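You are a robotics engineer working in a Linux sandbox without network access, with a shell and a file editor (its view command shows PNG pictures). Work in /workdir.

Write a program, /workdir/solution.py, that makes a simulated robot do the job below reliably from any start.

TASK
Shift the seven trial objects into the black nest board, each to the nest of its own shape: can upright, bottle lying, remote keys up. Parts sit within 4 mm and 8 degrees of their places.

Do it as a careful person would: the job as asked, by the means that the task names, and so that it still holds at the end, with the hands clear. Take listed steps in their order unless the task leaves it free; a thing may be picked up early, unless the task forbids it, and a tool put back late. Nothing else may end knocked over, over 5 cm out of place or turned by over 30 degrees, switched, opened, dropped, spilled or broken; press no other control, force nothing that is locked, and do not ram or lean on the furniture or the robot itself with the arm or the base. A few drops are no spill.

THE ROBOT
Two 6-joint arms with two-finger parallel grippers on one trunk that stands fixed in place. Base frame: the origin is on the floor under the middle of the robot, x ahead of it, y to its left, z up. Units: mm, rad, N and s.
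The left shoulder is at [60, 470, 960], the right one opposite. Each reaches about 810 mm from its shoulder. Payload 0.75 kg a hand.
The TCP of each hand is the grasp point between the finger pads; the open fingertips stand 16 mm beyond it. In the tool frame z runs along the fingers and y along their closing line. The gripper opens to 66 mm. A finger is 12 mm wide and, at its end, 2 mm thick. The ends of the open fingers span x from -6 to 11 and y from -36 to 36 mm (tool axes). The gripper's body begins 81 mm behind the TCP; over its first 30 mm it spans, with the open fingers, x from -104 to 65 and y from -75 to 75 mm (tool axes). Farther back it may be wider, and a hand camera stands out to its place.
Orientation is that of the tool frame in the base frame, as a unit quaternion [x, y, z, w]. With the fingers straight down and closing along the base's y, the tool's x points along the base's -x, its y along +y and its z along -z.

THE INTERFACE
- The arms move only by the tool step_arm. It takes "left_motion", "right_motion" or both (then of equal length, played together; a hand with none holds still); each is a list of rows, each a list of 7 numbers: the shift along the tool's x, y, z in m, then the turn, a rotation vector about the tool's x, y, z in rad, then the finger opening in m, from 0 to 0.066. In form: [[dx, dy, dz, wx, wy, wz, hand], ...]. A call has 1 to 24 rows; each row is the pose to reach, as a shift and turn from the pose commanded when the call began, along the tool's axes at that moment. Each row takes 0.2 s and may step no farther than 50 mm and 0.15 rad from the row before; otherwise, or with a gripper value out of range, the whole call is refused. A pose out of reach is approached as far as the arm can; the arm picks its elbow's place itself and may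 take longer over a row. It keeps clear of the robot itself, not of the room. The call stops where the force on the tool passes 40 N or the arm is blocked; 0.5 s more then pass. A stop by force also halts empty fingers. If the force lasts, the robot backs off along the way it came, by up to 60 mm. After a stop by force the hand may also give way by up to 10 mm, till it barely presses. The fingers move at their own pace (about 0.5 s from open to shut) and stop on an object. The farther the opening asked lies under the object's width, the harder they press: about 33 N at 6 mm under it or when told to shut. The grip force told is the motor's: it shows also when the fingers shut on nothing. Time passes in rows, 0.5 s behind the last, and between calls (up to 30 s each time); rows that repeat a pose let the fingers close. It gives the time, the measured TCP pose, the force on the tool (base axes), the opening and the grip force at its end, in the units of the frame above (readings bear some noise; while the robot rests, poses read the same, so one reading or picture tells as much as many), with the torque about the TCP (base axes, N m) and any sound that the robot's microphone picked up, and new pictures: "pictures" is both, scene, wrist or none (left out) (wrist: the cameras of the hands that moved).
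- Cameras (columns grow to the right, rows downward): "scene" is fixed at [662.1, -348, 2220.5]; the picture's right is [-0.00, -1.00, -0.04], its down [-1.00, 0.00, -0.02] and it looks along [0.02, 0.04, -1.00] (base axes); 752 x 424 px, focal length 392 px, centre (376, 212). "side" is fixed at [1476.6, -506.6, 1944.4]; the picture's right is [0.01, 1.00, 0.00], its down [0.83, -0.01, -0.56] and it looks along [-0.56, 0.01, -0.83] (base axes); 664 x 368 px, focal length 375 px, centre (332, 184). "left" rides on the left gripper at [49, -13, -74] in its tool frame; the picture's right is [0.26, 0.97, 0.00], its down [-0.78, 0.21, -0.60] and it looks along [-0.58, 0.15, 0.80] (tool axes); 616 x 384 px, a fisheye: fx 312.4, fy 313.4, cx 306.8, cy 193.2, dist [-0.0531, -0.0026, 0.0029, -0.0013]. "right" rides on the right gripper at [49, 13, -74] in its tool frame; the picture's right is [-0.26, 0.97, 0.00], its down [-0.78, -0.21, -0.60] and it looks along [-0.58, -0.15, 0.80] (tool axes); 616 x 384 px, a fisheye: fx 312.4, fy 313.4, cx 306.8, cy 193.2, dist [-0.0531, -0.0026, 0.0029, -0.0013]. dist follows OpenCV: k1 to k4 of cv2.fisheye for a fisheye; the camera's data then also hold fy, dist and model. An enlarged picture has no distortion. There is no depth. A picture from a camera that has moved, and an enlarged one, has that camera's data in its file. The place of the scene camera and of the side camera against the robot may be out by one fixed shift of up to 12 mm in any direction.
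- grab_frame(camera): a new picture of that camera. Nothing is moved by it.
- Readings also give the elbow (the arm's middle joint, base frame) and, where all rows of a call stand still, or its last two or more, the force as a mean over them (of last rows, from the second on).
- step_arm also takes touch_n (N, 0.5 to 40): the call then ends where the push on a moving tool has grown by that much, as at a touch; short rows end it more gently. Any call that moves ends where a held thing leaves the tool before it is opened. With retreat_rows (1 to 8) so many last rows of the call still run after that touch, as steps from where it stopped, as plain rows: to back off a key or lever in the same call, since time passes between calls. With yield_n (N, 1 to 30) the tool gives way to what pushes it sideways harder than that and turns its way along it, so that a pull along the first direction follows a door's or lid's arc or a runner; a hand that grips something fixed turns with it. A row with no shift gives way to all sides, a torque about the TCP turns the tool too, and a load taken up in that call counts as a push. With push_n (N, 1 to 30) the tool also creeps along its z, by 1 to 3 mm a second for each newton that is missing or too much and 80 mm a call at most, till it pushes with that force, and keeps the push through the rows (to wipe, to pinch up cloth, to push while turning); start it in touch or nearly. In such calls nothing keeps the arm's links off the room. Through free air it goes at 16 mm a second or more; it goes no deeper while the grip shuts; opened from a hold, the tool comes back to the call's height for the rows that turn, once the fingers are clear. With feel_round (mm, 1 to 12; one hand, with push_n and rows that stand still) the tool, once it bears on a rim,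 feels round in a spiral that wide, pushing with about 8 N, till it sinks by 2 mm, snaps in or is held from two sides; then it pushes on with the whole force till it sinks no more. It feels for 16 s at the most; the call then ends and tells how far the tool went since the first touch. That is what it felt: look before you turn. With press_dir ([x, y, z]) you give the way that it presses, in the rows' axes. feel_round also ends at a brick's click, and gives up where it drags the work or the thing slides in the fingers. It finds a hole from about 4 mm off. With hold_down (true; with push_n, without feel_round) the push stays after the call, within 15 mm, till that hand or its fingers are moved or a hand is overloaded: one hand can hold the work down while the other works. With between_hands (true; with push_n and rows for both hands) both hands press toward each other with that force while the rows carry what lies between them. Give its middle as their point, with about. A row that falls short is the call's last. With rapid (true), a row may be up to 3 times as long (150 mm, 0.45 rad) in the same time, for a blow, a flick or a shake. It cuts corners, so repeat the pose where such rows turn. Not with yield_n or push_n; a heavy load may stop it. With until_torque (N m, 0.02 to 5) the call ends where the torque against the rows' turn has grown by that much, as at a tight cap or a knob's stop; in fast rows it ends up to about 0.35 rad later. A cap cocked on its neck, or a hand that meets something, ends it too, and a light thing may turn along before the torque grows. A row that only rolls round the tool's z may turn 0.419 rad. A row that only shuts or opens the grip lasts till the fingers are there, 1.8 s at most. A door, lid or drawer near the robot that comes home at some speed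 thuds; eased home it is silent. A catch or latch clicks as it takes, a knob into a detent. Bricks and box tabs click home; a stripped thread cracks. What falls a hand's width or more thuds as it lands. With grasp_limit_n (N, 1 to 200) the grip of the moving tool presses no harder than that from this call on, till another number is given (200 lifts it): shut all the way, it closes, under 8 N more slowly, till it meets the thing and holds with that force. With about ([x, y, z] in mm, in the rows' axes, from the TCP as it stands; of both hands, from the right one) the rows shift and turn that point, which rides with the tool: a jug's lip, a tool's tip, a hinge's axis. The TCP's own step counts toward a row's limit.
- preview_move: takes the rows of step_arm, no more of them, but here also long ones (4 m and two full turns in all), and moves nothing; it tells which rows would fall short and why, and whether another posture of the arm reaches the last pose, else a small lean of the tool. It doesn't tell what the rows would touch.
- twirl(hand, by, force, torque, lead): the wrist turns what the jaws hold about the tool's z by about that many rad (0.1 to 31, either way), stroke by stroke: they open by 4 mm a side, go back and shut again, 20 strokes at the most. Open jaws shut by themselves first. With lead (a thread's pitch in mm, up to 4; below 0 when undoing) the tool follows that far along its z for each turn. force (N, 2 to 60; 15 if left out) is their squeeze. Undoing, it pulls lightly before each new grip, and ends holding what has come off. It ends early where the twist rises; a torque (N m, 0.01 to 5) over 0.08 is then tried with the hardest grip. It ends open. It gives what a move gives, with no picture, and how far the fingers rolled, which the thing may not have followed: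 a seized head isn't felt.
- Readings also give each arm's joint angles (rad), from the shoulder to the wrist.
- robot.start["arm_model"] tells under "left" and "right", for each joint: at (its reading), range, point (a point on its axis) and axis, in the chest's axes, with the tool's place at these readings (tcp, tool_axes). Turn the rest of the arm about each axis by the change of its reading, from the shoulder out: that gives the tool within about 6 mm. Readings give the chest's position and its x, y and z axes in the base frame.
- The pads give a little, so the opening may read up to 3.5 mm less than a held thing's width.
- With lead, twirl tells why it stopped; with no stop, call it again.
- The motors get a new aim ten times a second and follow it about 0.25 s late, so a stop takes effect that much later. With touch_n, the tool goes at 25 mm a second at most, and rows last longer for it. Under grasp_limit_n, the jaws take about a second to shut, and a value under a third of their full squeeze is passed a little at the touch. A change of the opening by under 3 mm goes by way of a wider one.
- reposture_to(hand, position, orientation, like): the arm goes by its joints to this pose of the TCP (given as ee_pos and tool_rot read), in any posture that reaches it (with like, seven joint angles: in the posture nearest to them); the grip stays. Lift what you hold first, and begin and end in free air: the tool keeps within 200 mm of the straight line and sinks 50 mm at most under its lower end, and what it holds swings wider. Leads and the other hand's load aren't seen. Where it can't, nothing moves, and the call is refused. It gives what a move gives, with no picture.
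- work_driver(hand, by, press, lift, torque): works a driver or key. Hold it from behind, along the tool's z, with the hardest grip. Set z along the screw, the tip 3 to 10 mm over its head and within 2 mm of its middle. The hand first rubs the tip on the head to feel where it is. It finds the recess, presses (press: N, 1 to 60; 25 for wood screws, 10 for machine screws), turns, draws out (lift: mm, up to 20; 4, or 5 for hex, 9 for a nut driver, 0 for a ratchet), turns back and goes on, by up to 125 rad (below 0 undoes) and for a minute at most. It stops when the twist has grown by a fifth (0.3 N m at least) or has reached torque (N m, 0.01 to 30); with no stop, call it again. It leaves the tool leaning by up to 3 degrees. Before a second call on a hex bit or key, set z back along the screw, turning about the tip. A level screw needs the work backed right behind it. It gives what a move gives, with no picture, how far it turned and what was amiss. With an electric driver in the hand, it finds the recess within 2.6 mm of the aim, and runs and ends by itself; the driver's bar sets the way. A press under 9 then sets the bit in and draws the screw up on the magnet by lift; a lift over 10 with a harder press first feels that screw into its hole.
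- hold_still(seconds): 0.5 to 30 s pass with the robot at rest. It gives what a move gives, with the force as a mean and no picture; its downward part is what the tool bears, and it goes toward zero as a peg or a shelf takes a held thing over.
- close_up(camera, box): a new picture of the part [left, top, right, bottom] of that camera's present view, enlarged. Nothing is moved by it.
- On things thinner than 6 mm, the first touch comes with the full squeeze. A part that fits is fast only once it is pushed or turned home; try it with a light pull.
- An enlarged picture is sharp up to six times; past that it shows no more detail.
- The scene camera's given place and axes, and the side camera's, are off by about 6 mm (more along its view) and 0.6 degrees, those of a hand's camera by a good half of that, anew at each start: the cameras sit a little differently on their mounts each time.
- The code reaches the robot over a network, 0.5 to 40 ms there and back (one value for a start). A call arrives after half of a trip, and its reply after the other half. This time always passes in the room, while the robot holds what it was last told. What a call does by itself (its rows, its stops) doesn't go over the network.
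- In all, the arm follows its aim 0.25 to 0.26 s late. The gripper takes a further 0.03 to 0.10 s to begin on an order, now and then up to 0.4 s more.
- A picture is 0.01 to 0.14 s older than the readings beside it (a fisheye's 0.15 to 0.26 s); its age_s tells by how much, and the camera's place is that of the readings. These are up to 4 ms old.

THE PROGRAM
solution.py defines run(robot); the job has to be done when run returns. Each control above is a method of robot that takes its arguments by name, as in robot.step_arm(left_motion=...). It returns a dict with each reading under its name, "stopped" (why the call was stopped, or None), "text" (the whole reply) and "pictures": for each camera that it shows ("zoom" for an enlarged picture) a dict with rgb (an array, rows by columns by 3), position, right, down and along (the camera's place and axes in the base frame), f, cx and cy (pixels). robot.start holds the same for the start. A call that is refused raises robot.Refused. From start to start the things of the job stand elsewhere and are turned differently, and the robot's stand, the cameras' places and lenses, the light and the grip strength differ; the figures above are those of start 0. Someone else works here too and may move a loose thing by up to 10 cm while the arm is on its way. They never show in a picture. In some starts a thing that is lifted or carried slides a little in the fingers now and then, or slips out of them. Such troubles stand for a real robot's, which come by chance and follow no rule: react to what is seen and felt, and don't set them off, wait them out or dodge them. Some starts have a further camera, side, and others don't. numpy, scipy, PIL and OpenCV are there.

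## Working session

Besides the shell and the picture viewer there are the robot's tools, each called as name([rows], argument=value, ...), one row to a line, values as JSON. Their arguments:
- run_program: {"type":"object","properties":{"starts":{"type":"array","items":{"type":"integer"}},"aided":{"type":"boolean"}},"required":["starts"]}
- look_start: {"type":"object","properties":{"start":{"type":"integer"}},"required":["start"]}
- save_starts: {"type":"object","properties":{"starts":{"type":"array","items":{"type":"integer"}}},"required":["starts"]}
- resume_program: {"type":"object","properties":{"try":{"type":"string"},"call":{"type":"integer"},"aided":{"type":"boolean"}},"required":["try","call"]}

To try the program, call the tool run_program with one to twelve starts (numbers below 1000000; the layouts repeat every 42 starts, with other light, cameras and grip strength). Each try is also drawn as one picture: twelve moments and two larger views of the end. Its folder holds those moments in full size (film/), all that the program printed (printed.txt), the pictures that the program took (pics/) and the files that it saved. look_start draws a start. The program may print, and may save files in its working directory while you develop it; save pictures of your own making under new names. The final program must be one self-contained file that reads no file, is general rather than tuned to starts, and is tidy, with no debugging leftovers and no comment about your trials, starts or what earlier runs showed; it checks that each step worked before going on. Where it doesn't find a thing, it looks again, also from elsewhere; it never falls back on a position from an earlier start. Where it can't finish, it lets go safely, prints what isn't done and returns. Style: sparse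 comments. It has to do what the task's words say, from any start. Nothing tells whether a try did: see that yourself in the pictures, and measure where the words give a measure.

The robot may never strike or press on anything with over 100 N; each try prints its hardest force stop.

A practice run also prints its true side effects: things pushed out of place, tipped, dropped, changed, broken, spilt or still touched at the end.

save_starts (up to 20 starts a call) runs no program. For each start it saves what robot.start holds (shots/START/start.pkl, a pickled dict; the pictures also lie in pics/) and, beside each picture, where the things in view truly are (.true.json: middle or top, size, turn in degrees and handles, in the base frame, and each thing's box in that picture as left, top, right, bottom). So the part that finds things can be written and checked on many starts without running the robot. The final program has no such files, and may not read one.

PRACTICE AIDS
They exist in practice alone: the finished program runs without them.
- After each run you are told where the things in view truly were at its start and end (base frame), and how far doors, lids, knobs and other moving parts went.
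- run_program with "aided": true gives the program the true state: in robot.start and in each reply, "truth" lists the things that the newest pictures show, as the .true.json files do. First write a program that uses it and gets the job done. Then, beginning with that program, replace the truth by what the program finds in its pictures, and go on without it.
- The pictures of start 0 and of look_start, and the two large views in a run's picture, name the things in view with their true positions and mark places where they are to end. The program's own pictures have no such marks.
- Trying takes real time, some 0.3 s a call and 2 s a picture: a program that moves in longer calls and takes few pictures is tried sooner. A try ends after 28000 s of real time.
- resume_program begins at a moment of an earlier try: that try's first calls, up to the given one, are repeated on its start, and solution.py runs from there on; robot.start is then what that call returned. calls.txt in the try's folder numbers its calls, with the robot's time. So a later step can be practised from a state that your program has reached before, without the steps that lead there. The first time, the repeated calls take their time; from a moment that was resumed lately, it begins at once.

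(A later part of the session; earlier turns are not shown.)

```bash
cd /workdir; cat src/d_*.py src/e_*.py
```

```text
from c_shapes import *
# ---------------------------------------------------------------- arms

UPPER, BEND, FORE, HAND, STRETCH = 305.85, 0.196, 300.0, 199.8, 598.0
MOUNTS = {'left': frame([48.6, -13, -74.5], spin([-0.5435, -0.4187, 1.2644])),
          'right': frame([48.5, 12.8, -74.5], spin([-0.448, -0.5827, 1.7594]))}
WRIST_BOX = [100, 0, 516, 260]
OPEN = 66.0
TIP, PAD = np.array([4.2, 0, 16]), np.array([4.2, 0, 9])
# Each joint rests within a dead band round its command: the band's middle and half width.
SAG = np.array([0, 23, 4, 0, 1, 0]) / 1000
SLACK = np.array([3.2, 20, 5, 2.7, 4.5, 4]) / 1000
STILL = np.array([1, 2.5, 2.5, 2, 2, 2.5]) / 1000
ARM_DOUBT = spread(0.02, 0.012, 0.015, 0.05, 0.05, 0.06, 15, 15, 3, 1.5, 1.5, 1.5, 0.003, 0.003, 0.003)
# Cuts through a finger: z, then its span in x and, from the gripping face outward, in y.
FINGER = np.array([(16, -0.8, 9.2, -0.1, 1.7), (-24, -14.7, 17.2, 3.7, 19.2), (-45, -27, 27, 4, 27), (-70, -29, 29, 4, 27)])


def finger_corners(opening, side, cuts=FINGER):
    return np.array([(x, side * (opening / 2 + y), cut[0]) for cut in cuts for x in cut[1:3] for y in cut[3:]])


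class Fingertips:
    solid = None

    def __init__(self, opening):
        self.opening = opening

    def samples(self, view, pose):
        rims = np.vstack([view.outline(finger_corners(self.opening, side, FINGER[:2]), DARK, 4) for side in (1, -1)])
        return rims[rims[:, 2] > -14]


class Stopped(Exception):
    """A motion ended early."""


class Arm:
    """An arm, moved in true poses: it learns how they differ from its readings and leads its joints' friction."""

    def __init__(self, robot, name):
        self.robot, self.name = robot, name
        self.side = 1 if name == 'left' else -1
        self.shoulder = np.array([60, 470 * self.side, 960.0])
        self.mount = MOUNTS[name]
        # Offsets of the six joints, of the shoulder's place, and of the tool on the wrist.
        self.error, self.doubt = np.zeros(15), ARM_DOUBT
        self.read(robot.start)
        self.aim, self.sag, self.way = self.q, SAG, np.zeros(6)
        self.opening, self.seen_at = OPEN, self.tool
        self.synced = self.calibrated = self.parked = False

    def read(self, reply):
        self.q = np.delete(reply[self.name + '_joint angles'], 2)
        self.width = reply[self.name + '_width']

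    def forward(self, q):
        base = rot_z(-self.side * q[0])
        fore = base @ rot_y(q[1] + q[2])
        wrist = self.shoulder + UPPER * (base @ rot_y(q[1] + BEND))[:, 2] + FORE * fore[:, 2]
        rot = fore @ rot_z(-self.side * q[3]) @ rot_y(q[4]) @ rot_z(-self.side * q[5])
        return frame(wrist + HAND * rot[:, 2], rot)

    def backward(self, poses):
        """Joint angles for one pose or many, drawn in where out of reach, and the wrist's distance."""
        x, y, z = np.moveaxis(poses[..., :3, 3] - HAND * poses[..., :3, 2] - self.shoulder, -1, 0)
        yaw, far = np.arctan2(y, x), np.sqrt(x * x + y * y + z * z)
        d = np.clip(far, 100, STRETCH)
        slope = np.arccos(np.clip(z / d, -1, 1))
        upper = slope - np.arccos((UPPER ** 2 + d * d - FORE ** 2) / (2 * UPPER * d)) - BEND
        pitch = slope + np.arccos((FORE ** 2 + d * d - UPPER ** 2) / (2 * FORE * d))
        along = np.stack([np.cos(yaw) * np.sin(pitch), np.sin(yaw) * np.sin(pitch), np.cos(pitch)], -1)
        aside = np.stack([-np.sin(yaw), np.cos(yaw), 0 * yaw], -1)
        m = np.stack([np.cross(aside, along), aside, along], -2) @ poses[..., :3, :3]
        roll, twist = np.arctan2(m[..., 1, 2], m[..., 0, 2]), np.arctan2(m[..., 2, 1], -m[..., 2, 0])
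        bend = np.arccos(np.clip(m[..., 2, 2], -1, 1))
        return np.stack([-self.side * yaw, upper, pitch - upper, -self.side * roll, bend, -self.side * twist], -1), far

    def tool_at(self, q, error=None):
        error = self.error if error is None else error
        return shifted(self.forward(q + error[:6]), error[6:9]) @ frame(error[9:12], spin(error[12:]))

    def joints_for(self, poses):
        poses = frame(-self.error[6:9]) @ poses @ inverse(frame(self.error[9:12], spin(self.error[12:])))
        q, far = self.backward(poses)
        return q - self.error[:6], far

    @property
    def tool(self):
        return self.tool_at(self.q)

    @property
    def located(self):
        return self.doubt[4, 4] < 0.02 ** 2

    # -- seeing

    def snap(self):
        """A picture whose pose is given in the tool's frame."""
        picture = self.robot.close_up(camera=self.name, box=WRIST_BOX)['pictures']['zoom']
        fingers = [(Solid(finger_corners(self.width, side)), inverse(self.mount)) for side in (1, -1)]
        return View(picture, self.mount, fingers)

    def placed(self, view, screens=()):
        """The same picture with its pose in the base frame."""
        fingers = [(Solid(finger_corners(self.width, side)), inverse(self.mount)) for side in (1, -1)]
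        return view.moved(self.tool @ self.mount, fingers + list(screens))

    def find_mount(self, view):
        """Places the camera on the hand by the open fingertips in its picture."""
        view = view.moved(MOUNTS[self.name], ())
        tips = Item(Fingertips(self.width), frame())
        fit(view, [tips], (36, 28, 20, 14, 9, 6, 4, 3), spread(3.5, 2.5, 3.5, 0.005, 0.005, 0.005))
        if tips.match > 0.6:
            self.mount = view.pose
        note('mount', self.name, tips.seen, tips.match, twist_to(MOUNTS[self.name], view.pose) * [1, 1, 1, 1 / DEG, 1 / DEG, 1 / DEG])
        return tips.match > 0.6

    def slopes(self):
        here = self.tool @ self.mount
        return np.column_stack([twist_to(here, self.tool_at(self.q, self.error + step) @ self.mount)
                                for step in np.eye(15) * 1e-4]) / 1e-4

    def camera_doubt(self):
        moved = twist_to(self.seen_at, self.tool)
        drift = 1 + min(norm(moved[:3]) + 100 * norm(moved[3:]), 300) / 75
        self.doubt = self.doubt + spread(*[0] * 6, 0.3, 0.3, 0.3, 0, 0, 0, 0.0008, 0.0008, 0.0008) * drift ** 2
        self.seen_at = self.tool
        slopes = self.slopes()
        return slopes @ self.doubt @ slopes.T

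    def learn(self, camera, left):
        """Takes in where a picture shows the camera to be, and the covariance left in that."""
        prior = self.error
        for _ in range(3):
            slopes = self.slopes()
            expected = slopes @ self.doubt @ slopes.T
            gain = self.doubt @ slopes.T @ np.linalg.inv(expected)
            self.error = prior + gain @ (twist_to(self.tool @ self.mount, camera) + slopes @ (self.error - prior))
        self.doubt = self.doubt - gain @ (expected - left) @ gain.T
        self.seen_at = self.tool

    # -- moving

    def play(self, aims):
        steps = []
        for a, b in zip([self.aim] + aims, aims):
            move = twist_to(self.forward(a), self.forward(b))
            count = int(max(norm(move[:3]) / 42, norm(move[3:]) / 0.13)) + 1
            steps += list(np.linspace(a, b, count + 1)[1:])
        for first in range(0, len(steps), 24):
            back = inverse(self.forward(self.aim))
            rows = [back @ self.forward(q) for q in steps[first:first + 24]]
            rows = [np.r_[row[:3, 3] / 1000, turn_of(row[:3, :3]), self.opening / 1000].tolist() for row in rows]
            reply = self.robot.step_arm(**{self.name + '_motion': rows})
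            self.read(reply)
            self.aim = steps[first + len(rows) - 1]
            self.synced = self.synced and 'out of reach' not in reply['text']
            if reply['stopped']:
                self.aim, self.way, self.synced = self.q, np.zeros(6), False
                raise Stopped(reply['stopped'])

    def follow(self, path):
        """Goes through joint angles, first taking up the slack of each joint that turns back."""
        self.parked = False
        aims, at, aim = [], self.q, self.aim
        if abs(path[-1] - at).max() > 0.4:
            self.sag = SAG
        for q in path:
            moving = abs(q - at) > STILL
            way = np.where(moving, np.sign(q - at), self.way)
            lead = way * SLACK - self.sag
            if (way != self.way).any():
                aims.append(np.where(way != self.way, at + lead - 0.15 * way * SLACK, aim))
            at, self.way = np.where(moving, q, at), way
            aim = np.where(moving, at + lead, aim)
            aims.append(aim)
        self.play(aims + [aim] * 2)
        self.synced = self.synced and abs(self.q - at).max() < 0.045
        self.sag = self.sag + np.clip(0.45 * moving * (self.q - at), -2 * SLACK, 2 * SLACK)

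    def move(self, pose, step=20.0):
        """Goes straight to a pose near by."""
        start = self.tool
        twist = twist_to(start, pose)
        count = int(max(norm(twist[:3]) / step, norm(twist[3:]) / 0.1)) + 1
        self.follow([self.joints_for(twisted(start, twist * k / count))[0] for k in range(1, count + 1)])

    def sweep(self, q):
        """Goes to far joint angles, all joints moving evenly."""
        far = norm(self.forward(q)[:3, 3] - self.forward(self.q)[:3, 3])
        self.follow(list(np.linspace(self.q, q, int(max(far / 25, abs(q - self.q).max() / 0.1)) + 2)[1:]))

    def rise(self, height):
        self.move(shifted(self.tool, height * Z), 12)

    def clear(self):
        """Rises above all that is on the table."""
        if self.tool[2, 3] < TABLE + 170:
            self.move(shifted(self.tool, (TABLE + 180 - self.tool[2, 3]) * Z))

    def set_opening(self, opening):
        self.opening = min(opening, OPEN)
        self.play([self.aim] * 3)

    def posture(self, q):
        """Goes by the joints through free air, after which the commanded pose is known exactly."""
        pose = self.forward(q)
        try:
            reply = self.robot.reposture_to(hand=self.name, position=pose[:3, 3].tolist(), like=np.insert(q, 2, 0).tolist(),
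                                            orientation=Rotation.from_matrix(pose[:3, :3]).as_quat().tolist())
        except self.robot.Refused:
            self.sweep(q)
            return
        self.read(reply)
        self.aim, self.sag, self.way = q, SAG, np.zeros(6)
        self.synced = not reply['stopped']
        if reply['stopped']:
            self.aim = self.q
            raise Stopped(reply['stopped'])

    def park(self):
        if not self.parked:
            self.clear()
            self.posture(self.backward(frame([270, 590 * self.side, 1010], rot_y(np.pi)))[0])
            self.parked = True
from d_arm import *
# ---------------------------------------------------------------- finding things

NEST_MARKS = [(pose[:3, 3], colour) for _, pose, colour in BOARD.nests.values() if colour != BRIGHT]
BARE_BOARD = np.array([(x, y, BOARD_TOP) for x in (5, 80) for y in range(-130, 131, 52)])
# Where the things may be, in the board's frame: beside the board, and on or round it.
AREAS = [np.array([(x0, y0), (x1, y0), (x1, y1), (x0, y1)], float)
         for x0, x1, y0, y1 in ((-150, 260, 125, 455), (-150, 140, -230, 180))]
# Height of the lowest point, tilts tried and handicap: on the table, and in or on something.
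LIES = [(TABLE, (0,), 0.0), (TABLE + 8, (0, 0.4), 0.08)]
GRIPPED_DOUBT = spread(1.8, 1.2, 1.8, 1.5 * DEG, 2 * DEG, 1.5 * DEG)
SWUNG_DOUBT = spread(4, 1.2, 4, 3 * DEG, 7 * DEG, 3 * DEG)
SEATED_DOUBT = spread(1.2, 1.2, 0.7, DEG, DEG, 1.8 * DEG)


def flat_doubt(mm, degrees):
    return spread(mm, mm, 0.2, 0.003, 0.003, degrees * DEG)


def loose_doubt(mm, degrees):
    return spread(mm, mm, mm, degrees * DEG, degrees * DEG, degrees * DEG)


def heading(v):
    return np.arctan2(v[1], v[0])


def reaches_for(view, point, *mm):
    return [max(2.4, r * view.f / norm(point - view.eye)) for r in mm]


def nest_of(shape, board):
    return board @ BOARD.nests[shape.name][1] @ shape.resting(0 * Z, np.eye(3))


def find_board(view, camera_doubt):
    """The board, by pairs of its coloured nests; the view's pose is corrected on it."""
    blobs = {}
    for _, colour in NEST_MARKS:
        points, areas = view.blobs(colour, TABLE + 10)
        blobs[colour] = points[(areas > 120) & (areas < 5000)][:25]
    guesses = []
    for (a, first), (b, second) in itertools.combinations(NEST_MARKS, 2):
        for p, q in itertools.product(blobs[first], blobs[second]):
            if norm(a - b) > 100 and abs(norm(p - q) / norm(a - b) - 1) < 0.12:
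                rot = rot_z(heading(q - p) - heading(b - a))
                guesses.append(frame([*((p + q - rot @ (a + b)) / 2)[:2], TABLE], rot))

    def likeness(pose):
        dark = view.tint(place(pose, BARE_BOARD), DARK) > 0.6
        return sum(view.tint(place(pose, [point]), colour)[0] for point, colour in NEST_MARKS) + 3 * dark.mean()

    for pose in sorted(guesses, key=likeness, reverse=True)[:4]:
        board, view.pose = Item(BOARD, pose, flat_doubt(20, 6)), view.prior
        left = fit(view, [board], reaches_for(view, pose[:3, 3], 14, 10, 6, 4, 3, 2, 1.5), camera_doubt)
        if board.match > 0.5 and board.seen > 100:
            return board.pose, left
    view.pose = view.prior
    return None, None


def agreement(view, item, others, reach):
    samples = visible(view, item, others)
    if len(samples) < 12:
        return 0.0
    offset, found = view.edges(samples, reach)
    return (found * np.exp(-(offset / reach) ** 2)).mean()


class Patch:
    """A coarse grid over part of a view that tells, for each cell, of edges in eight directions and of a colour."""

    HALF, SHIFT = 66, 18

    def __init__(self, view, point, colour):
        self.view, self.middle = view, view.project(point)
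        self.pitch = max(1.0, 1.5 * view.f / ((point - view.eye) @ view.pose[:3, 2]))
        steps = np.arange(-3 * self.HALF - 1, 3 * self.HALF + 2) * self.pitch / 3
        rgb = view.read(self.middle + np.stack(np.meshgrid(steps, steps), -1))
        rgb = cv2.resize(rgb, (2 * self.HALF + 1,) * 2, interpolation=cv2.INTER_AREA)
        down, right = np.gradient(rgb / 0.05, axis=(0, 1)) / (norm(rgb)[..., None] + 0.15)
        total = np.hypot(norm(down), norm(right)) + 1e-6
        maps = [norm(right * np.cos(a) + down * np.sin(a)) for a in np.arange(8) * np.pi / 8]
        maps = [cv2.dilate(np.minimum(m, 1) * (m / total) ** 6, np.ones((3, 3))) for m in maps]
        maps = [np.pad(cv2.GaussianBlur(m, (0, 0), 0.8), self.SHIFT) for m in maps + [tints(rgb)[..., colour]]]
        self.windows = np.lib.stride_tricks.sliding_window_view(np.float32(maps), (2 * self.SHIFT + 1,) * 2, (1, 2))

    def mean(self, layers, points):
        x, y = np.clip((self.view.project(points) - self.middle) / self.pitch + self.HALF + 0.5, 0, 2 * self.HALF).astype(int).T
        return self.windows[layers, y, x].mean(0)

    def slide(self, shape, pose, others):
        """How well a shape can be made to suit the patch by a level shift, and its pose then."""
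        samples = visible(self.view, Item(shape, pose), others)
        if len(samples) < 15:
            return 0.0, pose
        samples = samples[::len(samples) // 100 + 1]
        directions = np.round(np.arctan2(samples[:, 4], samples[:, 3]) * 8 / np.pi).astype(int) % 8
        score = self.mean(directions, samples[:, :3]) + 0.3 * shape.solidly * self.mean(8, place(pose, shape.core))
        shift = (np.array(np.unravel_index(score.argmax(), score.shape)[::-1]) - self.SHIFT) * self.pitch
        return score.max(), frame(self.view.ground(self.view.project(pose[None, :3, 3]) + shift, pose[2, 3])[0], pose[:3, :3])


def appraise(view, item, others, *mm):
    """Fits a shape and gives it a merit: the share of its edges that the picture bears out, less if its colour is wrong."""
    fit(view, [item], reaches_for(view, item.pose[:3, 3], *mm), others=others)
    core = place(item.pose, item.shape.core)
    core = core[in_sight(view, core, item, [other for other in others if other.shape is not BOARD])]
    colour = view.tint(core, item.shape.colour).mean() if item.shape.solidly and len(core) else 1
    item.merit = item.match * min(1, 0.3 + 1.3 * colour) * min(1, item.seen / 25)
    return item


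def fit_round(view, shape, pixel, floor, tilts, others):
    """The best fits of a shape whose colour shows at a pixel and whose lowest point is at about a given height."""
    patch, guesses = Patch(view, view.ground(pixel, floor + 25)[0], shape.colour), []
    for rot in np.vstack([shape.attitudes(tilt) for tilt in tilts]):
        pose = shape.resting(floor * Z, rot)
        mark = place(pose, shape.core.mean(0))
        guesses.append(patch.slide(shape, shifted(pose, view.ground(pixel, mark[2])[0] - mark), others))
    guesses.sort(key=lambda guess: -guess[0])
    doubt = flat_doubt(8, 12) if floor == TABLE else loose_doubt(6, 12)
    return [appraise(view, Item(shape, pose, doubt), others, 5, 4, 3, 2, 1.3, 0.9) for _, pose in guesses[:4 * len(tilts)]]


def has_room(item, board, others):
    points = place(item.pose, np.vstack([item.shape.corners * k for k in (1, 0.6, 0.2)]))
    inside = [-other.shape.solid.gap(other.pose, points).min() for other in others]
    return max([BOARD.sunk(place(inverse(board), points)), *inside]) < 4


def find_shape(view, shape, board, others, askew=True):
    """The best fit of a shape in its nest or round the patches of its colour, on the table or else askew, or None."""
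    points, areas = view.blobs(shape.colour, place(shape.resting(TABLE * Z, np.eye(3)), shape.core.mean(0))[2])
    inside = np.min([beyond(area, place(inverse(board), points)[:, :2]) for area in AREAS], 0) < 0
    likely = inside & (areas > 25) & (areas < shape.area)
    pixels = [view.project(point[None]) for point in points[likely][np.argsort(-areas[likely])[:6]]]
    nests = {name: (place(board, pose[:3, 3]), agreement(view, Item(Board([name]), board), others[1:], 3))
             for name, (_, pose, colour) in BOARD.nests.items() if colour == shape.colour or name == shape.name}
    best, bar = None, shape.fair
    seated = appraise(view, Item(shape, nest_of(shape, board), SEATED_DOUBT), others, 3, 2, 1.3, 0.9)
    if seated.merit > max(bar, nests[shape.name][1] + 0.1):
        best, bar = seated, seated.merit
    for (floor, tilts, handicap), pixel in itertools.product(LIES[:1 + askew], pixels):
        empty = max([looks for nest, looks in nests.values() if norm(view.ground(pixel, nest[2] + 5) - nest) < 16], default=0)
        if max(bar + handicap, empty) < shape.fair + 0.2:
            for item in fit_round(view, shape, pixel, floor, tilts, others):
                score = item.merit - handicap - 0.07 * (shape.uprightness(item.pose).max() < 0.7)
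                if score > bar and item.merit > empty and has_room(item, board, others[1:]):
                    best, bar = item, score
    return best


def fit_held(view, held, usual, down, others=()):
    """Where a held shape sits in the tool's frame: as before, unless a slid or swung pose suits clearly better."""
    fit(view, [held], (4, 3), others=others)
    slid = GRIPPED_DOUBT + np.pad(9 * np.outer(down, down), (0, 3))
    starts = [(shifted(held.prior, slide * down), slid, reach, 0.06) for slide, reach in ((0, 7), (0, 14), (4, 7), (8, 12))]
    starts += [(frame(PAD, rot_y(swing * DEG)) @ frame(-PAD) @ held.prior, SWUNG_DOUBT, 28, 0.15)
               for swing in (0, 12, -12, 25, -25, 45, -45)]
    best, least = held, (usual - 0.12) * (held.match > 0.5 * usual)
    for start, doubt, reach, margin in starts:
        if best.match < usual - margin:
            item = Item(held.shape, start, doubt)
            fit(view, [item], np.geomspace(reach, 3, 7), others=others)
            if item.match > max(least, best.match + margin * (best.doubt is not doubt)) and item.seen > 0.5 * held.seen:
                best = item
    return best


def aim_roughly(view, marks):
    """Turns the view's camera till the coloured marks fall on their colours."""
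    sweep = np.arange(-10, 10.1, 1.0) * DEG
    turns = Rotation.from_rotvec(list(itertools.product(sweep, sweep, sweep[::4]))).as_matrix()
    layers = cv2.GaussianBlur(view.layers[..., :4], (0, 0), 4), cv2.GaussianBlur(view.layers[..., 4:], (0, 0), 4)
    layers, scores = np.dstack(layers), np.zeros(len(turns))
    for point, colour in marks:
        local = (point - view.eye) @ view.pose[:3, :3] @ turns
        flat = view.middle + view.f * local[:, :2] / np.maximum(local[:, 2:], 1)
        inside = view.shows(flat)
        scores[inside] += layers[flat[inside, 1].astype(int), flat[inside, 0].astype(int), colour]
    view.pose = view.pose @ frame(rot=turns[(scores - 2 * (3 - np.trace(turns, axis1=1, axis2=2))).argmax()])
```

```bash
cd /workdir; cat src/f_*.py src/g_*.py
```

```text
from e_find import *
# ---------------------------------------------------------------- planning

TILTS = np.arange(-48, 49, 6) * DEG
SKEWS = np.array([-12, -6, 0, 6, 12]) * DEG
PLAY = 5.0
RELAY_COST = 3.0


def box(x0, x1, y0, y1, top):
    return np.array([(x, y, top) for x in (x0, x1) for y in (y0, y1)], float)


def grid(xs, ys, z, step):
    xs, ys = (np.linspace(a, b, int((b - a) / step) + 2) for a, b in (xs, ys))
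    return np.array([(x, y, z) for x in xs for y in ys])


def hand_points():
    """Points over the hand's underside, and for each the side to which it moves as the fingers open."""
    cuts = np.column_stack([np.interp(np.r_[-16:25:5, 32:70:9], -FINGER[:, 0], column) for column in FINGER.T])
    finger = np.array([(x, y, z) for z, x0, x1, _, y in cuts for x in np.linspace(x0, x1, 3 if z > -20 else 5)] +
                      [(x, y, z) for z, x0, x1, y, _ in cuts for x in (x0, x1)])
    body = np.vstack([grid((-38, 38), (-75, 75), -81, 16), grid((-104, -45), (-30, 30), -81, 16),
                      grid((40, 65), (-28, 28), -60, 16)])
    sides = np.r_[np.ones(len(finger)), -np.ones(len(finger)), np.zeros(len(body))]
    return np.vstack([finger, finger * [1, -1, 1], body]), sides


HAND_POINTS, HAND_SIDES = hand_points()
PAD_POINTS = np.array([(PAD[0] + x, 0, z) for x in (-5, 0, 5) for z in (2, PAD[2], TIP[2])])
# Room kept free: round the robot's own mounting, and, in the board's frame, for what stands behind the board.
MOUNTING = [box(100, 195, -700, 700, 862)]
BEHIND_BOARD = [box(123, 500, -330, 135, 32), box(140, 500, -330, 118, 82), box(218, 500, 110, 400, 50)]
SPARE_TABLE = grid((-85, 165), (195, 375), 0, 25)
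TABLE_EDGES = np.array([(-120, -400), (500, -400), (500, 405), (-120, 405)], float)


class Relief:
    """The heights of all that stands on the table, widened by a tight, an easy and a wide margin."""

    CORNER, CELL = np.array([100.0, -700.0]), 1.5

    def __init__(self, bodies):
        heights = np.full((900, 560), TABLE, np.float32)
        for corners in sorted(bodies, key=lambda c: c[:, 2].max()):
            hull = cv2.convexHull(((corners[:, :2] - self.CORNER) / self.CELL * 16).astype(np.int32))
            cv2.fillConvexPoly(heights, hull, float(corners[:, 2].max()), shift=4)
        self.tight, self.easy = (cv2.dilate(heights, cv2.getStructuringElement(cv2.MORPH_ELLIPSE, (n, n))) for n in (3, 11))
        self.wide = cv2.dilate(heights, np.ones((25, 25)))

    def under(self, heights, points):
        cells = np.clip((points[..., :2] - self.CORNER) / self.CELL + 0.5, 0, [559, 899]).astype(int)
        return heights[cells[..., 1], cells[..., 0]] - points[..., 2]

    def sunk(self, heights, poses, openings):
        """How deep the hand would be in something at each pose."""
        points = HAND_POINTS @ poses[:, :3, :3].transpose(0, 2, 1) + poses[:, None, :3, 3]
        points += (HAND_SIDES * np.reshape(openings, (-1, 1)) / 2)[..., None] * poses[:, None, :3, 1]
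        return (self.under(heights, points) + 0.07 * norm(HAND_POINTS - TIP)).max(1) - 1


def grips_of(shape, pose, skews=(0,)):
    """Tool poses in the shape's frame that grip it as it lies, with the widths gripped and their costs.

    The tool tilts about the closing axis; a skew leans that axis too, which gains reach.
    """
    heights = place(pose, shape.corners)[:, 2]
    found = []
    for axis, middle, cost in shape.holds:
        way = pose[:3, :3] @ axis
        if abs(way[2]) > 0.45:
            continue
        for y, tilt, depth, skew in itertools.product((way, -way), TILTS, shape.depths, skews):
            x = np.cross(Z, y) / norm(np.cross(Z, y))
            rot = spin(skew * x) @ np.column_stack([x, y, np.cross(x, y)]) @ rot_y(tilt)
            floor = heights.min() + 6.5 + abs(skew) * (np.ptp(shape.corners @ axis) / 2 + PLAY)
            tip = max(floor, heights.max() - depth) + 5 * abs(np.sin(tilt))
            grip = inverse(pose) @ frame(np.r_[(place(pose, middle) - rot @ PAD)[:2], tip - rot[2] @ TIP], rot)
            extra = 0.7 * (depth < shape.depths[0]) + 14 * abs(skew) + 8 * way[2] ** 2
            found.append((grip, shape.solid.span(place(grip, PAD_POINTS), grip[:3, 1]), cost + extra))
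    return [np.array(column) for column in zip(*found)] or [np.zeros((0, 4, 4)), np.zeros(0), np.zeros(0)]


def off_the_board(tools, board):
    """How much higher a tool must stay over a nest so that its fingertips clear the board."""
    tips = tools[..., 2, 3] + tools[..., 2, :3] @ TIP - 5 * abs(tools[..., 2, 0]) - 18 * abs(tools[..., 2, 1])
    return np.maximum(0, board[2, 3] + BOARD_TOP + 1.5 - tips)


def effort(arm, relief, tools, widths):
    """The cost of each tool pose for an arm; infinite where it is out of reach or not clear."""
    q, far = arm.joints_for(frame(20 * Z) @ tools)
    lean = np.arccos(np.clip(-tools[:, 2, 2], -1, 1))
    cost = (lean / (32 * DEG)) ** 2 * np.where(tools[:, 2, 0] < 0, 1.3, 1) + (np.maximum(far - 555, 0) / 35) ** 2
    cost += 0.03 * q[:, 5] ** 2
    fine = (q[:, 1] < 1.13) & (q[:, 4] > 0.4) & (q[:, 4] < 2.05) & (abs(q[:, 5]) < 2.8)
    cost[~fine | (far > 591) | (far < 200) | (lean > 56 * DEG)] = np.inf
    for heights, penalty in ((relief.tight, np.inf), (relief.easy, 1.0)):
        some = np.flatnonzero(np.isfinite(cost))
        for part in np.array_split(some, len(some) // 2000 + 1):
            cost[part[relief.sunk(heights, tools[part], widths[part] + 2 * PLAY) > 0]] += penalty
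    return cost


class Plan:
    """One carry: the arm, its grip in the thing's frame, and the pose at which the thing is put down."""

    def __init__(self, cost=np.inf, arm=None, grip=None, width=0.0, goal=None, to_nest=False):
        self.cost, self.arm, self.grip, self.width, self.goal, self.to_nest = cost, arm, grip, width, goal, to_nest


class Planner:
    """Plans the way of one shape to its nest, straight or by way of a free spot where it is gripped anew."""

    def __init__(self, shape, pose, arms, board, relief):
        self.shape, self.pose, self.arms, self.board, self.relief = shape, pose, arms, board, relief
        self.nest = nest_of(shape, board)
        level = shape.uprightness(pose)
        self.turns = shape.turns[level > level.max() - 0.5]

    def offers(self, skews):
        grips, widths, costs = grips_of(self.shape, self.pose, skews)
        return [(arm, grips, widths, costs + effort(arm, self.relief, self.pose @ grips, widths)) for arm in self.arms]

    def nesting(self, arm, grips, widths):
        tools = self.nest @ grips
        lift = off_the_board(tools, self.board)
        tools[:, 2, 3] += lift
        return effort(arm, self.relief, tools, widths) + np.where(lift > 6.5, np.inf, 0.1 * lift)

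    def cheapest(self, arm, spots, grips, widths, costs):
        """For each spot, the cost and index of the best of a few grips of each lean."""
        lean = np.round(grips[:, 2, 0] * 10)
        order = [k for k in np.argsort(costs) if np.isfinite(costs[k])]
        few = np.array([k for level in set(lean) for k in [k for k in order if lean[k] == level][:2]], int)
        if not len(few):
            return np.full(len(spots), np.inf), np.zeros(len(spots), int)
        tools = (spots[:, None] @ grips[few]).reshape(-1, 4, 4)
        total = effort(arm, self.relief, tools, np.tile(widths[few], len(spots))).reshape(len(spots), -1) + costs[few]
        return total.min(1), few[total.argmin(1)]

    def spots(self):
        """Upright poses on free table, each with the cost of going on from there to the nest."""
        spots = np.array([self.board @ self.shape.resting(point, rot_z(a * DEG))
                          for point in SPARE_TABLE for a in range(0, 360, 24)])
        foot = grid((-60, 60), (-27, 27), 0, 7)
        foot = foot[self.shape.solid.gap(frame(), foot) < 4]
        feet = foot @ spots[:, :3, :3].transpose(0, 2, 1) + spots[:, None, :3, 3]
        feet[..., 2] = TABLE + 1
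        inside = beyond(TABLE_EDGES, place(inverse(self.board), feet)[..., :2]).max(1) < -10
        spots = spots[inside & (self.relief.under(self.relief.easy, feet).max(1) < 0)]
        grips, widths, costs = grips_of(self.shape, self.nest)
        onward = [self.cheapest(arm, spots, grips, widths, costs + self.nesting(arm, grips, widths))[0] for arm in self.arms]
        return spots, np.min(onward, 0)

    def best(self, offers, detour=RELAY_COST, within=np.inf):
        """The best plan from grips on offer; plans by way of a spot are sought only if they may cost less than within."""
        plan, legs = Plan(), []
        for arm, grips, widths, costs in offers:
            pairs = [(k, turn) for k in np.flatnonzero(np.isfinite(costs)) for turn in self.turns]
            if pairs:
                index, turns = (np.array(column) for column in zip(*pairs))
                upright = turns @ grips[index]
                costs = np.where(upright[:, 2, 2] < -0.55, costs[index], np.inf)
                legs.append((arm, grips[index], turns, upright, widths[index], costs))
        for arm, grips, turns, upright, widths, costs in legs:
            total = costs + self.nesting(arm, upright, widths)
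            k = total.argmin()
            if total[k] < plan.cost:
                plan = Plan(total[k], arm, grips[k], widths[k], self.nest @ turns[k], True)
        if legs and min(plan.cost, within) > detour + min(leg[-1].min() for leg in legs):
            spots, onward = self.spots()
            spots, onward = spots[np.isfinite(onward)], onward[np.isfinite(onward)]
            for arm, grips, turns, upright, widths, costs in legs if len(spots) else ():
                total, which = self.cheapest(arm, spots, upright, widths, costs)
                total += onward + detour
                n, k = total.argmin(), which[total.argmin()]
                if total[n] < plan.cost:
                    plan = Plan(total[n], arm, grips[k], widths[k], spots[n] @ turns[k])
        return plan
from f_plan import *
# ---------------------------------------------------------------- what is where

REACHED = np.array([(x, y, TABLE) for x in (190, 720) for y in (-500, 330)])
STRAY = 125.0
FIXED_DOUBT = spread(8, 8, 10, 0.012, 0.012, 0.012)


class Setback(Exception):
    """Something is not as expected; the table has to be looked over again."""


class Thing:
    """A trial object: its pose if known, where it was last, and how often it has given trouble."""

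    def __init__(self, shape):
        self.shape, self.name = shape, shape.name
        self.pose = self.doubt = self.last = None
        self.seated, self.refuted, self.tries = False, False, 0

    def lose(self, refuted=False):
        """Forgets the pose; refuted means that a close look has shown it not to be there."""
        self.last = self.last if self.pose is None else self.pose[:3, 3]
        self.pose, self.seated, self.refuted = None, False, refuted


class Table:
    """Keeps track of the board and the things by the fixed cameras and those on the hands."""

    def __init__(self, robot):
        self.robot = robot
        self.arms = [Arm(robot, 'left'), Arm(robot, 'right')]
        self.things = [Thing(shape) for shape in SHAPES]
        self.board, self.cameras, self.finds = None, {}, 0
        self.arm, self.load, self.held = self.arms[1], None, None

    def standing(self, but=None):
        return [t for t in self.things if t.pose is not None and t is not self.load and t is not but]

    def relief(self, but=None):
        fixed = [place(self.board, body) for body in BEHIND_BOARD + [BOARD.corners]]
        return Relief(MOUNTING + fixed + [place(t.pose, t.shape.corners) for t in self.standing(but)])

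    def scenery(self, but=None):
        return [Item(BOARD, self.board)] + [Item(t.shape, t.pose, t.doubt) for t in self.standing(but)]

    def sits(self, shape, pose):
        """Whether a pose is that of the shape in its nest."""
        nest = nest_of(shape, self.board)
        turn = min(norm(twist_to(nest @ turn, pose)[3:]) for turn in shape.turns)
        turn = angle(pose[:3, 2], Z) if shape.name == 'can' else turn
        note('sits', shape.name, pose[:3, 3] - nest[:3, 3], turn / DEG)
        return norm(nest[:3, 3] - pose[:3, 3]) < 3.2 and turn < 6 * DEG

    def use(self, arm):
        """Parks the other arm, or both."""
        for other in sorted(self.arms, key=lambda other: other is not self.arm):
            if other is not arm:
                other.park()
        self.arm = arm or self.arm

    def search(self, view, things, askew=False):
        """Looks for things in a view, first where they were; returns those that it does not show."""
        missing = []
        for thing in things:
            shape, others = thing.shape, self.scenery(thing)
            before, bar = 0.0, 0.0
            if thing.pose is not None:
                old = appraise(view, Item(shape, thing.pose, thing.doubt + flat_doubt(1.5, 1.5)), others, 4, 3, 2, 1)
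                before, bar = old.merit, max(old.match + 0.15, shape.fair + 0.12 * (old.seen < 25 or thing.seated))
            new = find_shape(view, shape, self.board, others, askew) if before < shape.fair and bar < 1 else None
            if new and new.merit > bar and (thing.pose is None or norm((new.pose - thing.pose)[:3, 3]) < STRAY):
                thing.pose, thing.seated = new.pose, new.doubt is SEATED_DOUBT
                thing.doubt = new.doubt if thing.seated else flat_doubt(2, 3) if new.doubt[2, 2] < 1 else loose_doubt(3, 5)
                self.finds += 1
                note('found', thing.name, new.merit, before, place(inverse(self.board), new.pose[:3, 3]), new.pose[2, :3], new.doubt[2, 2] ** 0.5)
            elif before < 0.77 * shape.fair:
                missing.append(thing)
        return missing

    # -- fixed cameras

    def fixed_view(self, camera, area):
        picture = self.robot.start['pictures'][camera]
        whole = View(picture, self.cameras.get(camera, camera_pose(picture)))
        flat = np.clip(whole.project(np.r_[area, area + 60 * Z]), 0, whole.size)
        low, high = flat.min(0), flat.max(0)
        if (high - low).min() < 20:
            low, high = (0, 0), whole.size
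        zoom = self.robot.close_up(camera=camera, box=[int(v) for v in (*low, *high)])
        return View(zoom['pictures']['zoom'], whole.pose)

    def scan(self, things, areas, askew=False):
        """Looks for things with the fixed cameras; returns those that they do not show."""
        for camera in [name for name in ('scene', 'side') if name in self.robot.start['pictures']]:
            if camera not in self.cameras:
                view = self.fixed_view(camera, REACHED)
                board, _ = find_board(view, FIXED_DOUBT)
                if board is not None:
                    self.board = board if self.board is None else self.board
                    self.cameras[camera] = self.board @ inverse(board) @ view.pose
                    note('board', camera, board[:3, 3], heading(board[:3, 0]) / DEG)
            for area in areas:
                if things and camera in self.cameras:
                    things = self.search(self.fixed_view(camera, place(self.board, at_height(area, 0))), things, askew)
        return things

    def glance(self):
        """Notes things that have been moved, as far as the arms leave them in sight."""
        things = [thing for thing in self.standing() if not thing.seated]
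        if things and 'scene' in self.cameras:
            self.search(self.fixed_view('scene', place(self.board, at_height(AREAS[0], 0))), things)

    # -- hand cameras

    def locate(self, view, roughly=False):
        """Fits the board and the things to a hand's picture and corrects the arm and the things by it.

        Returns the picture placed in the base frame, and whether enough in it was recognised.
        """
        arm, things = self.arm, self.standing()
        doubt = arm.camera_doubt()
        held = [(self.load.shape.solid, inverse(arm.mount) @ self.held.pose)] if self.load else []
        for widely in (False, True)[roughly:]:
            view, items = arm.placed(view, held), self.scenery()
            if roughly:
                marks = [(place(self.board, point), colour) for point, colour in NEST_MARKS]
                aim_roughly(view, marks + [(t.pose[:3, 3], t.shape.colour) for t in things if t.name != 'remote'])
            if widely:
                doubt = doubt + spread(2.5, 2.5, 2.5, 0.01, 0.01, 0.01)
                fit(view, [Item(item.shape, item.pose) for item in items], (36, 28, 20, 14), doubt)
            fit(view, items, (14, 10, 6), doubt)
            good = [item for item in items if item.seen > 15 and item.match > item.shape.fair - 0.05 + 0.1 * widely]
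            enough = sum(item.seen * item.match for item in good) > (150 if roughly else 30)
            if enough and (roughly or not widely or items[0] in good):
                break
        else:
            note('not located', arm.name, *['%d/%.2f' % (item.seen, item.match) for item in items if item.seen])
            return arm.placed(view, held), False
        left = fit(view, good, (5, 4, 3), doubt, [item for item in items if item not in good])
        note('located', arm.name, widely, twist_to(arm.tool, view.pose @ inverse(arm.mount)) * [1, 1, 1, 1 / DEG, 1 / DEG, 1 / DEG], *['%s %d/%.2f' % (getattr(m.shape, 'name', 'board')[:3], m.seen, m.match) for m in items if m.seen > 15])
        arm.learn(view.pose, left)
        for thing, item in zip(things, items[1:]):
            if item in good:
                thing.pose, thing.doubt = item.pose, (item.error + item.doubt) / 2 + flat_doubt(0.3, 0.3) / 4
        return view, True

    def overview(self, point, arm=None):
        """A hand's picture of a point of the table from high up, or None; on first use this calibrates the arm."""
        self.use(arm or min(self.arms, key=lambda arm: norm(point - arm.shoulder)))
        arm = self.arm
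        way = (point - arm.shoulder) * [1, 1, 0]
        pose = frame(np.r_[(point - 45 * way / norm(way))[:2], TABLE + 190], rot_z(heading(way)) @ rot_y(np.pi - 8 * DEG))
        arm.clear()
        arm.opening = OPEN
        arm.sweep(arm.joints_for(pose)[0])
        view = arm.snap()
        arm.calibrated = arm.calibrated or arm.find_mount(view)
        if self.board is None:
            self.board, _ = find_board(arm.placed(view), arm.camera_doubt())
        for roughly in (False, True)[not arm.located:] if self.board is not None else ():
            placed, known = self.locate(view, roughly)
            if known:
                return placed
        return None

    def survey(self):
        """Finds the board and all things, with the fixed cameras and then, if need be, from the hands."""
        self.use(None)
        missing = [thing for thing in self.scan(self.things, AREAS[:1]) if not thing.seated]
        missing += [thing for thing in self.standing() if thing.refuted and norm(thing.pose[:3, 3] - thing.last) < 8]
        for thing in missing:
            thing.lose()
        points = [np.array([x, y, TABLE]) for x, y in ((380, -200), (400, 120), (440, -60), (500, 170), (330, -330))]
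        for point in [thing.last for thing in missing if thing.last is not None][:2] + points:
            view = self.overview(point) if missing else None
            missing = self.search(view, missing, True) if view else missing
        if missing:
            self.use(None)
            missing = self.scan(missing, AREAS, True)
        note('missing', [thing.name for thing in missing])

    def prepare(self, arm):
        """Makes an arm ready for close work."""
        self.use(arm)
        for x, y in ((0, 170), (-20, 100), (20, 230), (-40, 30)):
            if not (arm.calibrated and arm.located):
                view = self.overview(place(self.board, [x, y + 30 * arm.side, 0]), arm)
                if view:
                    self.search(view, self.standing())
        if not (arm.calibrated and arm.located):
            raise Setback('the hand camera does not recognise the table')
        if not arm.synced:
            arm.clear()
            arm.posture(arm.q)

    def sight(self, thing):
        """Takes a hand's picture and tells whether it shows a thing; the others in it are checked as well."""
        view, _ = self.locate(self.arm.snap())
        shown = not self.search(view, [thing], True)
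        self.search(view, [other for other in self.standing(thing) if not other.seated])
        if shown:
            thing.seated = self.sits(thing.shape, thing.pose)
        elif len(visible(view, Item(thing.shape, thing.pose), self.scenery(thing))) > 25:
            thing.tries += 1
            thing.lose(refuted=True)
            raise Setback('the %s is not where it was' % thing.name)
        return shown

    def review(self):
        """Looks over the filled board from a hand; tells whether all things are in their nests."""
        unseen = self.standing()
        for x, y in ((0, -70), (0, 70), (-40, -130), (40, 130)):
            view = self.overview(place(self.board, [x, y, 0]), self.arms[1]) if unseen or x == 0 else None
            if view:
                missing = self.search(view, self.standing(), True)
                unseen = [thing for thing in unseen if thing in missing]
        for thing in unseen:
            thing.lose(refuted=True)
        for thing in self.standing():
            thing.seated = self.sits(thing.shape, thing.pose)
        return all(thing.seated for thing in self.things)

    def forget(self):
        """Starts afresh with all that has been measured."""
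        self.board, self.cameras = None, {}
        for thing in self.things:
            thing.lose()
        for arm in self.arms:
            arm.error, arm.doubt, arm.calibrated = np.zeros(15), ARM_DOUBT, False
```

```bash
cd /workdir; cat src/h_*.py; cat n.sh; cat edit.py
```

```text
from g_table import *
# ---------------------------------------------------------------- the job

RIM = BOARD_TOP - NEST_FLOOR
EMPTY_HAND = 12.0
MOST_STEPS, MOST_TRIES = 70, 8


class Job(Table):
    """Carries the things to their nests, one at a time."""

    def __init__(self, robot):
        super().__init__(robot)
        self.plan = self.origin = None
        self.misses = 0

    def sunk(self, relief, poses):
        """How deep the hand or its load would be in something, with a wide margin."""
        depth = relief.sunk(relief.wide, poses, max(self.arm.opening, self.arm.width)).max()
        if self.load:
            corners = place(self.held.pose, self.load.shape.corners)
            points = np.vstack([corners * k + corners.mean(0) * (1 - k) for k in (1, 0.5)])
            depth = max(depth, max(relief.under(relief.wide, place(pose, points)).max() for pose in poses))
        return depth

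    def travel(self, pose):
        """Goes up, across as low as is safe, and down to a pose."""
        arm, relief = self.arm, self.relief()
        start = arm.tool
        level = min(start[2, 3], pose[2, 3])
        for _ in range(4):
            ends = [shifted(end, max(0, level - end[2, 3]) * Z) for end in (start, pose)]
            joints = np.linspace(*(arm.joints_for(end)[0] for end in ends), 30)
            lack = self.sunk(relief, np.array([arm.tool_at(q) for q in joints])) + 14
            if lack < 1:
                break
            level += lack
        if ends[0][2, 3] > start[2, 3] + 3:
            arm.move(ends[0])
        arm.sweep(joints[-1])
        arm.move(pose)

    # -- picking

    def pick(self, thing, plan):
        """Takes a thing up, unless a close look shows that the plan no longer fits."""
        arm, planned, finds = plan.arm, thing.pose, self.finds
        self.prepare(arm)
        relief, grasp = self.relief(thing), (thing.pose @ plan.grip)[None]
        play = next((play for play in (11, 8) if relief.sunk(relief.easy, grasp, plan.width + 2 * play)[0] <= 0), PLAY)
        arm.opening = min(OPEN, plan.width + 2 * play)
        for clear in (40, 6):
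            if self.finds > finds:
                return
            grasp = thing.pose @ plan.grip
            above = place(thing.pose, thing.shape.corners)[:, 2].max() + clear - place(grasp, TIP)[2]
            if clear > 10:
                self.travel(shifted(grasp, max(above, self.sunk(self.relief(), grasp[None]) + 14) * Z))
            else:
                arm.move(shifted(grasp, above * Z), 12)
            shown = self.sight(thing)
            change = twist_to(planned, thing.pose)
            if thing.seated or norm(change[:3]) > 6 or norm(change[3:]) > 8 * DEG:
                return
        thing.tries += 1
        if self.finds > finds or not shown:
            return
        grasp = thing.pose @ plan.grip
        arm.move(shifted(grasp, 0.5 * above * Z), 8)
        arm.move(grasp, 8)
        note('grasp', twist_to(grasp, arm.tool) * [1, 1, 1, 1 / DEG, 1 / DEG, 1 / DEG])
        if arm.tool[2, 3] > grasp[2, 3] + 7:
            raise Setback('the fingers do not get round the %s' % thing.name)
        arm.set_opening(0)
        note('width', arm.width, plan.width)
        if not -5 < arm.width - plan.width < 3:
            self.release(plan.width + 2 * play)
            raise Setback('the %s is not gripped well' % thing.name)
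        held = inverse(arm.tool) @ thing.pose
        held[1, 3] = inverse(plan.grip)[1, 3]
        self.load, self.held, self.plan = thing, Item(thing.shape, held), plan
        self.origin, self.misses = thing.pose, 0
        self.measure_load(70 if norm(thing.pose[:3, 3] - nest_of(thing.shape, self.board)[:3, 3]) < 60 else 25)

    def measure_load(self, lift):
        """Rises, so that nothing like the load lies close behind it in the picture, and measures how it is held."""
        self.arm.rise(lift)
        self.check_grip()
        shape = self.load.shape
        item = fit_held(self.arm.snap(), Item(shape, self.held.pose, GRIPPED_DOUBT), shape.fair + 0.22, -self.arm.tool[2, :3])
        note('HELD', self.load.name, item.seen, item.match, twist_to(self.held.pose, item.pose) * [1, 1, 1, 1 / DEG, 1 / DEG, 1 / DEG], self.arm.width)
        if item.match > 0.35:
            self.held = item

    def check_grip(self):
        if self.arm.width < EMPTY_HAND:
            raise Setback('the %s has slipped out' % self.load.name)

    def watch_load(self):
        """Takes a picture for the arm's and the load's pose; returns it, and whether it shows the load well."""
        self.check_grip()
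        view, before, tool = self.arm.snap(), self.held, self.arm.tool
        doubt = GRIPPED_DOUBT if before.error is None else before.error + loose_doubt(0.15, 0.2)
        board = [Item(BOARD, inverse(tool) @ self.board)]
        item = fit_held(view, Item(before.shape, before.pose, doubt), before.match, -tool[2, :3], board)
        note('held', self.load.name, item.seen, item.match, twist_to(before.pose, item.pose) * [1, 1, 1, 1 / DEG, 1 / DEG, 1 / DEG], self.arm.width)
        sure = item.match > (0.5 * before.match if item.doubt is doubt else before.match - 0.12)
        if sure or self.misses > 1:
            item.match, self.held = before.match, item
        return self.locate(view)[0], sure or self.misses > 1

    # -- putting down

    def put(self, plan):
        """Lowers the load onto its goal, aiming by the hand's camera, and lets go if it gets there."""
        arm, thing, finds = self.arm, self.load, self.finds
        rim = RIM * plan.to_nest

        def aim(height):
            tool = plan.goal @ inverse(self.held.pose)
            return shifted(tool, max(height, off_the_board(tool, self.board) * plan.to_nest) * Z)

        top = max(rim + 22, self.sunk(self.relief(), aim(0)[None]) + 6)
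        self.travel(aim(top))
        for step, height in enumerate([rim + 22] * int(top > rim + 45) + [rim + 7, rim + 3]):
            view, sure = self.watch_load()
            if step == 0:
                self.search(view, [other for other in self.standing() if not other.seated])
            if self.finds > finds or (plan.to_nest and not sure):
                return False
            arm.move(aim(height), 6)
            note('aim', height, twist_to(aim(height), arm.tool) * [1, 1, 1, 1 / DEG, 1 / DEG, 1 / DEG])
        for height in (5, 0.5)[not plan.to_nest:]:
            arm.move(aim(height), 4)
            note('down', height, twist_to(aim(height), arm.tool) * [1, 1, 1, 1 / DEG, 1 / DEG, 1 / DEG])
            if arm.tool[2, 3] > aim(height)[2, 3] + 3.5:
                break
        if plan.to_nest:
            self.watch_load()
            pose, gap = arm.tool @ self.held.pose, (aim(0) @ self.held.pose - plan.goal)[2, 3]
            drop = min(pose[2, 3] - plan.goal[2, 3], gap + 2, 5.5)
            note('bottom', twist_to(plan.goal, pose) * [1, 1, 1, 1 / DEG, 1 / DEG, 1 / DEG], gap)
            if not self.sits(thing.shape, shifted(pose, -drop * Z)):
                return False
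        relief = self.relief()
        play = next((play for play in (8, 6) if relief.sunk(relief.tight, arm.tool[None], arm.width + 2 * play + 4)[0] <= 2), PLAY)
        thing.pose, thing.doubt = plan.goal, SEATED_DOUBT if plan.to_nest else flat_doubt(1.5, 1.5)
        self.release(arm.width + 1.5 + 2 * play)
        if not self.sight(thing):
            thing.seated = plan.to_nest
        return True

    def release(self, opening):
        self.load = None
        self.arm.set_opening(opening)
        self.arm.rise(50)

    def replan(self):
        """A plan for the load as it is really held: the one in hand if that still suits, or else back where it was."""
        arm, plan, grip = self.arm, self.plan, inverse(self.held.pose)[None]
        planner = Planner(self.load.shape, arm.tool @ self.held.pose, self.arms, self.board, self.relief())
        width = np.array([arm.width + 1])
        if self.misses == 0 and not plan.to_nest and np.isfinite(effort(arm, planner.relief, plan.goal @ grip, width)[0]):
            return plan
        plan = planner.best([(arm, grip, width, np.zeros(1))], RELAY_COST + 2 if self.misses < 4 else -20)
        return plan if np.isfinite(plan.cost) and self.misses < 6 else Plan(goal=self.origin)

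    # -- order of work

    def choose(self):
        """The thing to move next and its plan: the easiest, but the tall can as early as may be."""
        best, lowest = (None, None), np.inf
        for skews in ((0,), SKEWS):
            for thing in self.standing():
                if not thing.seated and thing.tries < MOST_TRIES:
                    extra = 0.3 * thing.tries - 5 * (thing.name == 'can')
                    planner = Planner(thing.shape, thing.pose, self.arms, self.board, self.relief(thing))
                    offers = planner.offers(skews)
                    for *_, costs in offers:
                        costs += max(0, thing.tries - 1) * np.random.default_rng(thing.tries).random(len(costs))
                    plan = planner.best(offers, within=lowest - extra)
                    if plan.cost + extra < lowest:
                        best, lowest = (thing, plan), plan.cost + extra
            if lowest < 6.5:
                break
        return best

    def step(self):
        """Makes one attempt at one carry; False if there is none left to make."""
        if not self.load:
            thing, plan = self.choose()
            if thing is None:
                return False
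            note('PLAN', thing.name, plan.arm.name, plan.cost, plan.to_nest, np.arcsin((thing.pose @ plan.grip)[2, :2]) / DEG)
            self.pick(thing, plan)
        if self.load:
            if self.put(self.replan()):
                self.glance()
            else:
                note('MISS')
                self.misses += 1
                self.measure_load(50)
        return True

    def recover(self, afresh):
        """Gets the hand clear after a setback and finds out how things stand."""
        arm = self.arm
        if self.load and arm.width > EMPTY_HAND:
            self.misses += 1
            self.measure_load(40)
            return
        if self.load:
            self.load.pose = arm.tool
            self.load.lose()
            self.load = None
        elif arm.opening < arm.width - 3 and arm.width > EMPTY_HAND:
            self.release(arm.width + 2 * PLAY)
        if afresh:
            self.forget()
        self.survey()

    def finish(self):
        """Leaves the hands empty and clear."""
        for action in (lambda: self.load and self.put(Plan(goal=self.origin)), lambda: self.load and self.release(OPEN),
                       lambda: self.use(None)):
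            try:
                action()
            except Exception as trouble:
                print('While clearing up:', trouble)

    def run(self):
        upset, setbacks, reviews = True, 0, 0
        for _ in range(MOST_STEPS):
            try:
                if upset:
                    self.recover(setbacks % 4 == 3)
                    upset = False
                if self.board is not None and self.step():
                    setbacks = 0
                    continue
                reviews += 1
                if (self.board is not None and self.review()) or reviews > 3:
                    break
                upset, setbacks = True, reviews + 1
            except Exception as trouble:
                note('TROUBLE', trouble if isinstance(trouble, (Setback, Stopped)) else traceback.format_exc())
                upset, setbacks = True, setbacks + 1
        self.finish()
        left = [thing.name for thing in self.things if not thing.seated]
        print('Not in their nests: ' + ', '.join(left) if left else 'All seven objects are in their nests.')


def run(robot):
    Job(robot).run()
#!/bin/bash
# n.sh run [pattern]
tr -s ' ' < $(ls -d runs/$1* | head -1)/notes.txt | sed 's/\[ /[/g; s/-sided prism//; s/ block//; s/-0\. /0 /g; s/\. / /g; s/\.\]/]/g' | grep -E "${2:-.}" | cut -c1-${3:-130}
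def sub(f,a,b):
    f='/workdir/src/'+f; s=open(f).read(); assert s.count(a)==1,(f,a,s.count(a)); open(f,'w').write(s.replace(a,b))
def cut(f,a,b,new):
    f='/workdir/src/'+f; s=open(f).read(); assert s.count(a)==1,(f,a,s.count(a)); i=s.index(a); j=s.index(b,i+1) if b else len(s); open(f,'w').write(s[:i]+new+s[j:])
```

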